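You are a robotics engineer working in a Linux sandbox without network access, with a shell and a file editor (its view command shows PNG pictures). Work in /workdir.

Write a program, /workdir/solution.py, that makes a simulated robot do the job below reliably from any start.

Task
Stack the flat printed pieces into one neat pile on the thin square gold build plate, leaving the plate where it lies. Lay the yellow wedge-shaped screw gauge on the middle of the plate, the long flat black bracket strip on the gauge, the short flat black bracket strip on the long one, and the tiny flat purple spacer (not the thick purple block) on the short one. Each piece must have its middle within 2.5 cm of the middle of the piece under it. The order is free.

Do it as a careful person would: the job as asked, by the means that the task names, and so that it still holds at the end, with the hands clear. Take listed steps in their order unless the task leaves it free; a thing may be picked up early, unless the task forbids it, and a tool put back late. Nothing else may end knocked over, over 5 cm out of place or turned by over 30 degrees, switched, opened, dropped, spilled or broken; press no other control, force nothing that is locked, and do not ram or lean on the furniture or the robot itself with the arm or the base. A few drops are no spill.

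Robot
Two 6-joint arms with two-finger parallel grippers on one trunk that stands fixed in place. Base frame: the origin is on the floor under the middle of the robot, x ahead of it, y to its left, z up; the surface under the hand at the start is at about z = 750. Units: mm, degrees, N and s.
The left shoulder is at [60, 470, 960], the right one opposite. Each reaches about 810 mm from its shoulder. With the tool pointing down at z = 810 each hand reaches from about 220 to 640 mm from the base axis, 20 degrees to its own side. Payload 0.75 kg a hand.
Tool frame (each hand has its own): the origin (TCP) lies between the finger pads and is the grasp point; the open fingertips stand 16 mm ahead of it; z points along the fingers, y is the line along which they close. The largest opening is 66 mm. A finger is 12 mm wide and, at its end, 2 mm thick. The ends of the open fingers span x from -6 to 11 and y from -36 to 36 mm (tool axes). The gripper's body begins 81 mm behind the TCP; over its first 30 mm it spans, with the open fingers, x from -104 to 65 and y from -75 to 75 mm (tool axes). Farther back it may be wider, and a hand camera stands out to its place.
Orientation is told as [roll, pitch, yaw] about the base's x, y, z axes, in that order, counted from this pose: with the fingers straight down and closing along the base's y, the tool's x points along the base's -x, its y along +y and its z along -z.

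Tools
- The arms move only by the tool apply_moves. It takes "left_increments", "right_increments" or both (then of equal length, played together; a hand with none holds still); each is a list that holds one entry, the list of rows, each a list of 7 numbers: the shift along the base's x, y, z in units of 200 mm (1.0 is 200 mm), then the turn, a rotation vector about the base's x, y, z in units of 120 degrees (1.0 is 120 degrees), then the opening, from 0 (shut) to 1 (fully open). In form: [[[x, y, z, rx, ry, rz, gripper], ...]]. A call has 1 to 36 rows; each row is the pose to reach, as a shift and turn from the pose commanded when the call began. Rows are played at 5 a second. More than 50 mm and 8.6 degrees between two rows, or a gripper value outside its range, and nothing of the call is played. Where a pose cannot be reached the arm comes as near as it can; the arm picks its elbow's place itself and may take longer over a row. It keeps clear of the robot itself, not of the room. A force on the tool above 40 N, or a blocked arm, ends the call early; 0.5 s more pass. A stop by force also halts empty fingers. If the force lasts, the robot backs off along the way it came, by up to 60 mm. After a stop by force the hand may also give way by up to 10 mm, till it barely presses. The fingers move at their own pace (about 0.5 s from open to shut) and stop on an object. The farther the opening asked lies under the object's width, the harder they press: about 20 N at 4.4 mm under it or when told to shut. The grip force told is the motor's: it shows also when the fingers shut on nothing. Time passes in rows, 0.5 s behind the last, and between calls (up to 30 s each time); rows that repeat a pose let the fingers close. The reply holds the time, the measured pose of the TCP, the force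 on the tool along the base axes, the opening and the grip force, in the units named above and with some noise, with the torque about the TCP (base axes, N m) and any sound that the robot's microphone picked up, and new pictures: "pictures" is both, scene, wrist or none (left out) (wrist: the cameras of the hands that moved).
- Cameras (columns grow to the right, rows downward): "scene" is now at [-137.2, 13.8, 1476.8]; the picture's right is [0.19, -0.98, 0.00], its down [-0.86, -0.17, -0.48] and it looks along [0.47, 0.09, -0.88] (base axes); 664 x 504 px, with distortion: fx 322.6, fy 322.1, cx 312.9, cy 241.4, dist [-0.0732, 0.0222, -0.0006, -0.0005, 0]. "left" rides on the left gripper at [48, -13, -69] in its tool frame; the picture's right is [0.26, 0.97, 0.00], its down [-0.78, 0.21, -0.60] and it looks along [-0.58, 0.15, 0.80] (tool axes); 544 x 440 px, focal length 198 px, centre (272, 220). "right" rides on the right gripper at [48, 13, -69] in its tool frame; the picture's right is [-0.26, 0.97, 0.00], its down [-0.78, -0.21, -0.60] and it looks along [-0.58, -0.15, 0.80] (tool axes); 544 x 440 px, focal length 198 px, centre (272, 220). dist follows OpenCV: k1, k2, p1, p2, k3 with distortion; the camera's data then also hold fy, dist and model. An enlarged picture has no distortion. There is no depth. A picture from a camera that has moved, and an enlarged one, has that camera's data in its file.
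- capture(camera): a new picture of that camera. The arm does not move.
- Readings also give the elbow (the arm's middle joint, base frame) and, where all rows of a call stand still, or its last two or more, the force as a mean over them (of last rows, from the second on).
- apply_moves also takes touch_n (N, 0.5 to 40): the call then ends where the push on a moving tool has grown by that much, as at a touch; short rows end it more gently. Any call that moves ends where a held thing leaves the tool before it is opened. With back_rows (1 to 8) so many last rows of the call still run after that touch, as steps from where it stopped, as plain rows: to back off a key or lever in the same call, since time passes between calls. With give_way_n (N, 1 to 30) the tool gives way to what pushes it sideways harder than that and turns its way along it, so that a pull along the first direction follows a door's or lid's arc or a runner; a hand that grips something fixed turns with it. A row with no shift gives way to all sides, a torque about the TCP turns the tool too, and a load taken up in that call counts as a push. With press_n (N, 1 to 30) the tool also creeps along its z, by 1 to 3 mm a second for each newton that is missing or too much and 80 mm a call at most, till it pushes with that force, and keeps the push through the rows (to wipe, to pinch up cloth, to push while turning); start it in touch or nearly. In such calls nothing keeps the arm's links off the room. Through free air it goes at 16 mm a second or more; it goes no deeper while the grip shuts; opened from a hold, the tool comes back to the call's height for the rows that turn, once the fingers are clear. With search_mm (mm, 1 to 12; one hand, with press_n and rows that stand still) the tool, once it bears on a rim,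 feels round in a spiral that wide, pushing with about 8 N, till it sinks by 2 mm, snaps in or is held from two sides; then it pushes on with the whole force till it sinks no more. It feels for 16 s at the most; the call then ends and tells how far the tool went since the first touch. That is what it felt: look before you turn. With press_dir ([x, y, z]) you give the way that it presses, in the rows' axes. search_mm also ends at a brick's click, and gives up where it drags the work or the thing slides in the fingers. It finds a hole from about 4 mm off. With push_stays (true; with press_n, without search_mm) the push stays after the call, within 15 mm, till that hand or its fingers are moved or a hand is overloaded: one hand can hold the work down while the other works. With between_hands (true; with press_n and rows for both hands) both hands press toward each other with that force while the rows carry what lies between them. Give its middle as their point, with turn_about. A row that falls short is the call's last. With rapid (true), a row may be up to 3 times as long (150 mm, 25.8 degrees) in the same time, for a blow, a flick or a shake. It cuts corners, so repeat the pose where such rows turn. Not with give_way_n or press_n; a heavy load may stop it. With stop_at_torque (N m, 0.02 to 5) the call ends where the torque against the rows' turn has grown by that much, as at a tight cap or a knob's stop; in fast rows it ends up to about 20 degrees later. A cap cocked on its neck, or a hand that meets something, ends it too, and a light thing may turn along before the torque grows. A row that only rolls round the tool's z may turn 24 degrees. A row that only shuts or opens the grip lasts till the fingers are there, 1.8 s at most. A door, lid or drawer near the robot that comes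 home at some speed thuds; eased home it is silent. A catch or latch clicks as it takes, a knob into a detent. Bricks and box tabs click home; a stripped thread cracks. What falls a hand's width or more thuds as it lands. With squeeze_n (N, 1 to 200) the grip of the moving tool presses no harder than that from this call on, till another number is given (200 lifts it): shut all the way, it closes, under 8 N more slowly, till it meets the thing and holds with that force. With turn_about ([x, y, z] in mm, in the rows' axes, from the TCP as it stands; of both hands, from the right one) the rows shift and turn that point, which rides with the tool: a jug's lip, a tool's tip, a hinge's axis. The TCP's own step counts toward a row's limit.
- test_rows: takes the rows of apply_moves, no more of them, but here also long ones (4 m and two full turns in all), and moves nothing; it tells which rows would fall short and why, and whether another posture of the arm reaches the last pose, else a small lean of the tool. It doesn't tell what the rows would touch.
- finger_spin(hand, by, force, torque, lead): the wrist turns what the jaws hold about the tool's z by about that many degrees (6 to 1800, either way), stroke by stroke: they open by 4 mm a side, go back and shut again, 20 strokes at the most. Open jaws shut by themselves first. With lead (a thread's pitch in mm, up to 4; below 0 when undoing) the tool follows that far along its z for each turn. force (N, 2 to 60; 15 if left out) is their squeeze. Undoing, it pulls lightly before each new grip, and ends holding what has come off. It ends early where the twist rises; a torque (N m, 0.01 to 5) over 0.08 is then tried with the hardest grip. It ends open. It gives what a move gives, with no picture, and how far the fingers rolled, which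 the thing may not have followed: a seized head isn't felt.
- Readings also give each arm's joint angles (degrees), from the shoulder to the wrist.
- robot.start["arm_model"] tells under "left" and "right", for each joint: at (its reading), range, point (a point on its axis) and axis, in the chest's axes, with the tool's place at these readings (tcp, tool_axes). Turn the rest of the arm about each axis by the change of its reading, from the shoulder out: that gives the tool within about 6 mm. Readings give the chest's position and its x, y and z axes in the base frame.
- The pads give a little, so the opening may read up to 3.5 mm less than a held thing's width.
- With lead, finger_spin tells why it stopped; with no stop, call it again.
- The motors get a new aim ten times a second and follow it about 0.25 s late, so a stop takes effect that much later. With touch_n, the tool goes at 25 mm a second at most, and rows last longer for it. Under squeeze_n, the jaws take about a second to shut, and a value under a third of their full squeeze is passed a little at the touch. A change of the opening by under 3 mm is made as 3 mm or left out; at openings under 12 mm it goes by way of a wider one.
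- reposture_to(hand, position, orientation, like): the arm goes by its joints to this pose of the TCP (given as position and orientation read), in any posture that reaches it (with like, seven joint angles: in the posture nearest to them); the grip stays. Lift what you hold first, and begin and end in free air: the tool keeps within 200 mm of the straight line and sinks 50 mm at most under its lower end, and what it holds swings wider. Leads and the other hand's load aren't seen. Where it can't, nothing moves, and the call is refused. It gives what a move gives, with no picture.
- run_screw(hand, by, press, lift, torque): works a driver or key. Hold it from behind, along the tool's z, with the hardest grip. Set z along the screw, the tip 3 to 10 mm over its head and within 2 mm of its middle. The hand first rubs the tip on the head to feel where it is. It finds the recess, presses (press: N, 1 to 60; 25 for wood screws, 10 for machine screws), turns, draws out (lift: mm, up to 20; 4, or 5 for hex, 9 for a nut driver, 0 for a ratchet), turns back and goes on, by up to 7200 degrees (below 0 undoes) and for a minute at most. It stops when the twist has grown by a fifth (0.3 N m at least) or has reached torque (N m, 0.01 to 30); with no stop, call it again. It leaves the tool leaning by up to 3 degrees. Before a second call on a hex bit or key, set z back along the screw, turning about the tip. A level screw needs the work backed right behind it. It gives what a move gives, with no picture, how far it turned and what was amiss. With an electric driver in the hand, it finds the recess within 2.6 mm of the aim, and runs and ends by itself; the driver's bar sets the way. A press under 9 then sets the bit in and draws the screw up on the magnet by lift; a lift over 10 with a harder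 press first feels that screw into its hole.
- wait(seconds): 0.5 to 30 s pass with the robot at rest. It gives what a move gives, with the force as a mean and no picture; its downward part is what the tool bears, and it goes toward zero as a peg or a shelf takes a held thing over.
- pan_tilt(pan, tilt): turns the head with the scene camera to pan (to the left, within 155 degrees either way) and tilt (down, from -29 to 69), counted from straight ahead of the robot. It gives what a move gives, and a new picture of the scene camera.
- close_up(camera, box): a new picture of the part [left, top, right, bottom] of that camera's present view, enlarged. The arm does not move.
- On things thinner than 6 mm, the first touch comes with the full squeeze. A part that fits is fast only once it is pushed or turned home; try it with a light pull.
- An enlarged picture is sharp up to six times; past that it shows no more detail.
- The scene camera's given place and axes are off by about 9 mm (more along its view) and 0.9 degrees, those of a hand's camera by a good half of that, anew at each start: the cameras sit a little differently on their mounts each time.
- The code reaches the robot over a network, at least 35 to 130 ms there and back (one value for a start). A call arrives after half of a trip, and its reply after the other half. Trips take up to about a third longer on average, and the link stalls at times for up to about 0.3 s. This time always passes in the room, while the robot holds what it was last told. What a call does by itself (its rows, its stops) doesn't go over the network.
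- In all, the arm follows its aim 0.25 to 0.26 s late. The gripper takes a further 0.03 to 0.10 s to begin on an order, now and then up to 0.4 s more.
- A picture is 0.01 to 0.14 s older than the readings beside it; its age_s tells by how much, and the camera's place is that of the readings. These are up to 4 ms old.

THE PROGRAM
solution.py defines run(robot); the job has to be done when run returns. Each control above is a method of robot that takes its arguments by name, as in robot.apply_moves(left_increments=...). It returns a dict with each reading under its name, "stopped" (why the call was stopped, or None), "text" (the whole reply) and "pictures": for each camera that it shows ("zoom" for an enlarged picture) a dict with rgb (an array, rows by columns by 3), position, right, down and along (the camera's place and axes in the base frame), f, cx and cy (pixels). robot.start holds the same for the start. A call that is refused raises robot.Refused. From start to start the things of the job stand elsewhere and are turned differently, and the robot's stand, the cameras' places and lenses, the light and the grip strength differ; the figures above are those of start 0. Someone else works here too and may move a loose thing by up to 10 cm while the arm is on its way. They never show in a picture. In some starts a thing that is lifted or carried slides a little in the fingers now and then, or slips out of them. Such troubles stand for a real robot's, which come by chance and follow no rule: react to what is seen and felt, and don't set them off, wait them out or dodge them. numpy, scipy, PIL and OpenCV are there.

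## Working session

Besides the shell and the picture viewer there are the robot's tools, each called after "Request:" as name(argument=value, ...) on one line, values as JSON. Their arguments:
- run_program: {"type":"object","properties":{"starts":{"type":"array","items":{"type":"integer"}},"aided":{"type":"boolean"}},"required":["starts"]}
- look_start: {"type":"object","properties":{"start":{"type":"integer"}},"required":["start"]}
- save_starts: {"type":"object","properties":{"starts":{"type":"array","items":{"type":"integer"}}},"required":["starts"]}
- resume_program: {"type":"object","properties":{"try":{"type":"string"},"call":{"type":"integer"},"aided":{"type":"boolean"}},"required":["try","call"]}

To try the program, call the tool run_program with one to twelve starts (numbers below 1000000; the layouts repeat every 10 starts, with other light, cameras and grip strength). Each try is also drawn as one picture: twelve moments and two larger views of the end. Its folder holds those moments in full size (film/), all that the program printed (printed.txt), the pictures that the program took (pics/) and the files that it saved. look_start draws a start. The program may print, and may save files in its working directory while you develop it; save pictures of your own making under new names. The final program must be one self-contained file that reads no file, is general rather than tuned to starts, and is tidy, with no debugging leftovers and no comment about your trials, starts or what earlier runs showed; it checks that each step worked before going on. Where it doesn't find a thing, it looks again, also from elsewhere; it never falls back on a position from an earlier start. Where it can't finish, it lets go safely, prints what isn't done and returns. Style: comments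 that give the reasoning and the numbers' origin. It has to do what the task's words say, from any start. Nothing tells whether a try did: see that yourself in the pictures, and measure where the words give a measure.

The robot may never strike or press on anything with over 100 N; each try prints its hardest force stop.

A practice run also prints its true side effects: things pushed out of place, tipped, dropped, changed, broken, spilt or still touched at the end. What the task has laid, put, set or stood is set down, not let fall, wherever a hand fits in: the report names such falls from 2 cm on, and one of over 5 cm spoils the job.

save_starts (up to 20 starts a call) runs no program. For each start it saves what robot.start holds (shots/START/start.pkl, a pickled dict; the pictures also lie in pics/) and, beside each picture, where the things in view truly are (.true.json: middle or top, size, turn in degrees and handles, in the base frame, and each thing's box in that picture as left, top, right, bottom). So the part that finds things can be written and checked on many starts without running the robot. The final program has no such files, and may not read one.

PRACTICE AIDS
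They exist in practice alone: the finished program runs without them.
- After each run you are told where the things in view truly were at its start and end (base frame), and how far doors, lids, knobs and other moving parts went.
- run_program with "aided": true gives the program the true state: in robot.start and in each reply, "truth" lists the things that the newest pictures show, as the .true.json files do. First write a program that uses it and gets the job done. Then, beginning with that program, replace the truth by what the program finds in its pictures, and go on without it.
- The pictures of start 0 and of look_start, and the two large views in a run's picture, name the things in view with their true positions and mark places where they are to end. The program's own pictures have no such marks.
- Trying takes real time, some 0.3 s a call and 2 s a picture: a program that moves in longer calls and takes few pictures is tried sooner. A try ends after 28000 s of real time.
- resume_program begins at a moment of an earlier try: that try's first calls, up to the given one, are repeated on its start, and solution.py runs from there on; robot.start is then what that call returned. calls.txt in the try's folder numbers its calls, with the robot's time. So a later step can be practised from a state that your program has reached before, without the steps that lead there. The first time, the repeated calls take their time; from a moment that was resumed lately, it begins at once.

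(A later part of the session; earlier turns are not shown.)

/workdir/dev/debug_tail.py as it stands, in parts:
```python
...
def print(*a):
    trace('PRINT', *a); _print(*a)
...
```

View /workdir/dev/vend.png

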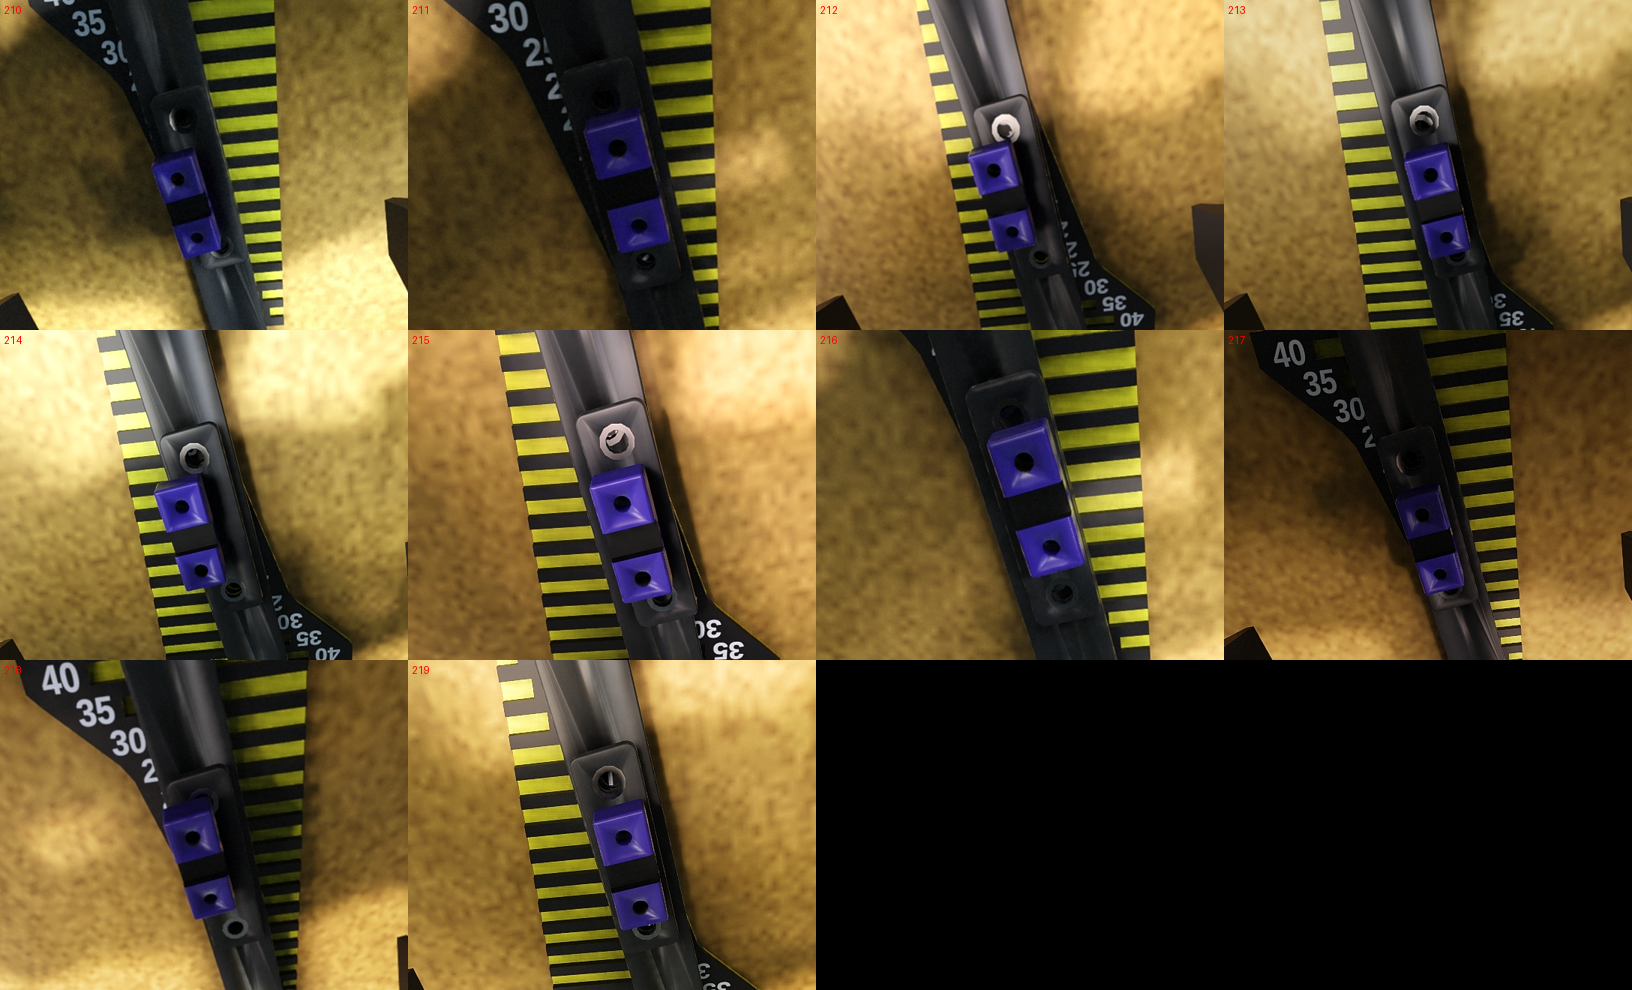

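View /workdir/dev/v214.png

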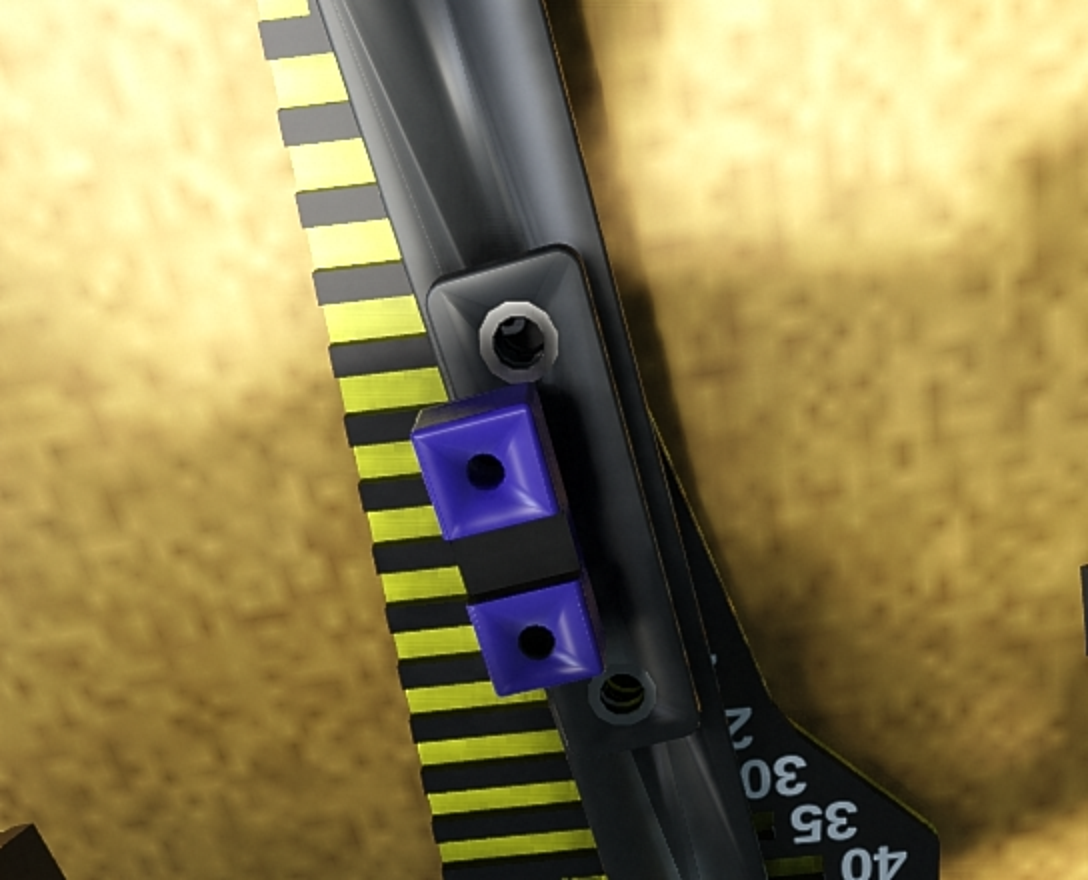

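```bash
cd /workdir && tail -1 runs/031_start214/calls.txt && cat > solution.py <<'EOF'
def run(robot):
    robot.wait(seconds=10)
    t = robot.capture(camera="scene")["truth"]
    for x in (t.get("things", t) if isinstance(t, dict) else t):
        if any(w in x["name"] for w in ("spacer", "flat bracket", "gauge", "build plate")):
            print({k: x.get(k) for k in ("name", "centre", "yaw", "tilt", "foot_top_z")})
EOF
```

```text
240 311.6 s close_up
```

Request:
resume_program(try="031_start214", call=240, aided=true)

```text
start 214: the program ran to its end; ended at 322 s after 2 calls; force stops 0; side effects: none; picture: runs/032_start214/film.png
truly, at the start (base frame, mm): screw gauge middle [373.0, 157.0, 751.0], turned -90.0 degrees; gold build plate middle [294.0, -44.0, 751.0], turned 160.0 degrees; long flat bracket middle [365.0, -259.0, 751.0], turned 0.0 degrees; short flat bracket middle [421.0, 197.0, 751.0], turned 0.0 degrees; purple spacer middle [286.0, -207.0, 753.0], turned 53.0 degrees; kitchen scale tare button middle [511.0, -208.0, 769.0], slid to -0.0 (shut 0.0, open 2.0); sanding block middle [520.0, 170.0, 765.0], turned -86.0 degrees; sponge middle [520.0, 20.0, 766.0]; kitchen scale middle [595.0, -150.0, 759.0], turned -88.0 degrees; pliers middle [487.0, -372.0, 758.0], turned -86.0 degrees; press handle middle [621.0, -370.0, 954.0], slid to -0.0 (shut 0.0, open 58.0); brass brush middle [547.0, 320.0, 756.0], turned -5.0 degrees; filament end middle [609.0, 244.0, 752.0], turned -96.0 degrees; iron's lead middle [669.0, -326.0, 972.0]; lab beaker middle [670.0, 90.0, 797.0], turned -90.0 degrees; short hex key middle [663.0, 218.0, 751.0], turned -102.0 degrees
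truly, at the end (base frame, mm): screw gauge middle [297.0, -43.0, 753.0], turned -24.0 degrees; gold build plate middle [295.0, -44.0, 751.0], turned 160.0 degrees; long flat bracket middle [294.0, -49.0, 755.0], turned -15.0 degrees; short flat bracket middle [294.0, -50.0, 758.0], turned -15.0 degrees; purple spacer middle [292.0, -54.0, 762.0], turned -16.0 degrees; pliers middle [487.0, -372.0, 758.0], turned -86.0 degrees; press handle middle [621.0, -370.0, 954.0], slid to -0.0 (shut 0.0, open 58.0); printed block middle [550.0, -510.0, 760.0], turned -90.0 degrees; brass brush middle [547.0, 320.0, 756.0], turned -5.0 degrees; kitchen scale tare button middle [511.0, -208.0, 769.0], slid to -0.0 (shut 0.0, open 2.0); glue stick middle [495.0, -640.0, 798.0], turned -90.0 degrees; iron's lead middle [669.0, -326.0, 972.0]; sanding block middle [520.0, 170.0, 765.0], turned -86.0 degrees; printed block middle [550.0, -590.0, 760.0], turned -90.0 degrees; filament end middle [609.0, 244.0, 752.0], turned -96.0 degrees; insert press switch middle [672.0, -411.0, 792.0], turned to -12.0 degrees (shut -12.0, open 12.0)
truly, parts that move: kitchen scale tare button slides from 0 (shut) to 2 (open) mm: -0 at the start, -0 to -0 on the way, -0 at the end; press handle slides from 0 (shut) to 58 (open) mm: -0 at the start, -0 to -0 on the way, -0 at the end; insert press switch turns from -12 (shut) to 12 (open) degrees: -12 at the start, -12 to -12 on the way, -12 at the end
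{'name': 'screw gauge', 'centre': [297.0, -43.0, 753.0], 'yaw': -24.0, 'tilt': 0, 'foot_top_z': [751.0, 754.0]}
{'name': 'gold build plate', 'centre': [295.0, -44.0, 751.0], 'yaw': 160.0, 'tilt': 0, 'foot_top_z': [750.0, 751.0]}
{'name': 'long flat bracket', 'centre': [294.0, -49.0, 755.0], 'yaw': -15.0, 'tilt': 0, 'foot_top_z': [754.0, 757.0]}
{'name': 'short flat bracket', 'centre': [294.0, -50.0, 758.0], 'yaw': -15.0, 'tilt': 1, 'foot_top_z': [756.0, 759.0]}
{'name': 'purple spacer', 'centre': [292.0, -54.0, 762.0], 'yaw': -16.0, 'tilt': 1, 'foot_top_z': [759.0, 766.0]}
```

```bash
cd /workdir && cp dev/final_v1.py solution.py && cmp solution.py runs/031_start219/solution.py && cmp solution.py runs/024_start100/solution.py && echo "final file restored, identical to the one tried" && python3 dev/lint.py | tail -2
```

```text
final file restored, identical to the one tried
attrs never read []
[]
```

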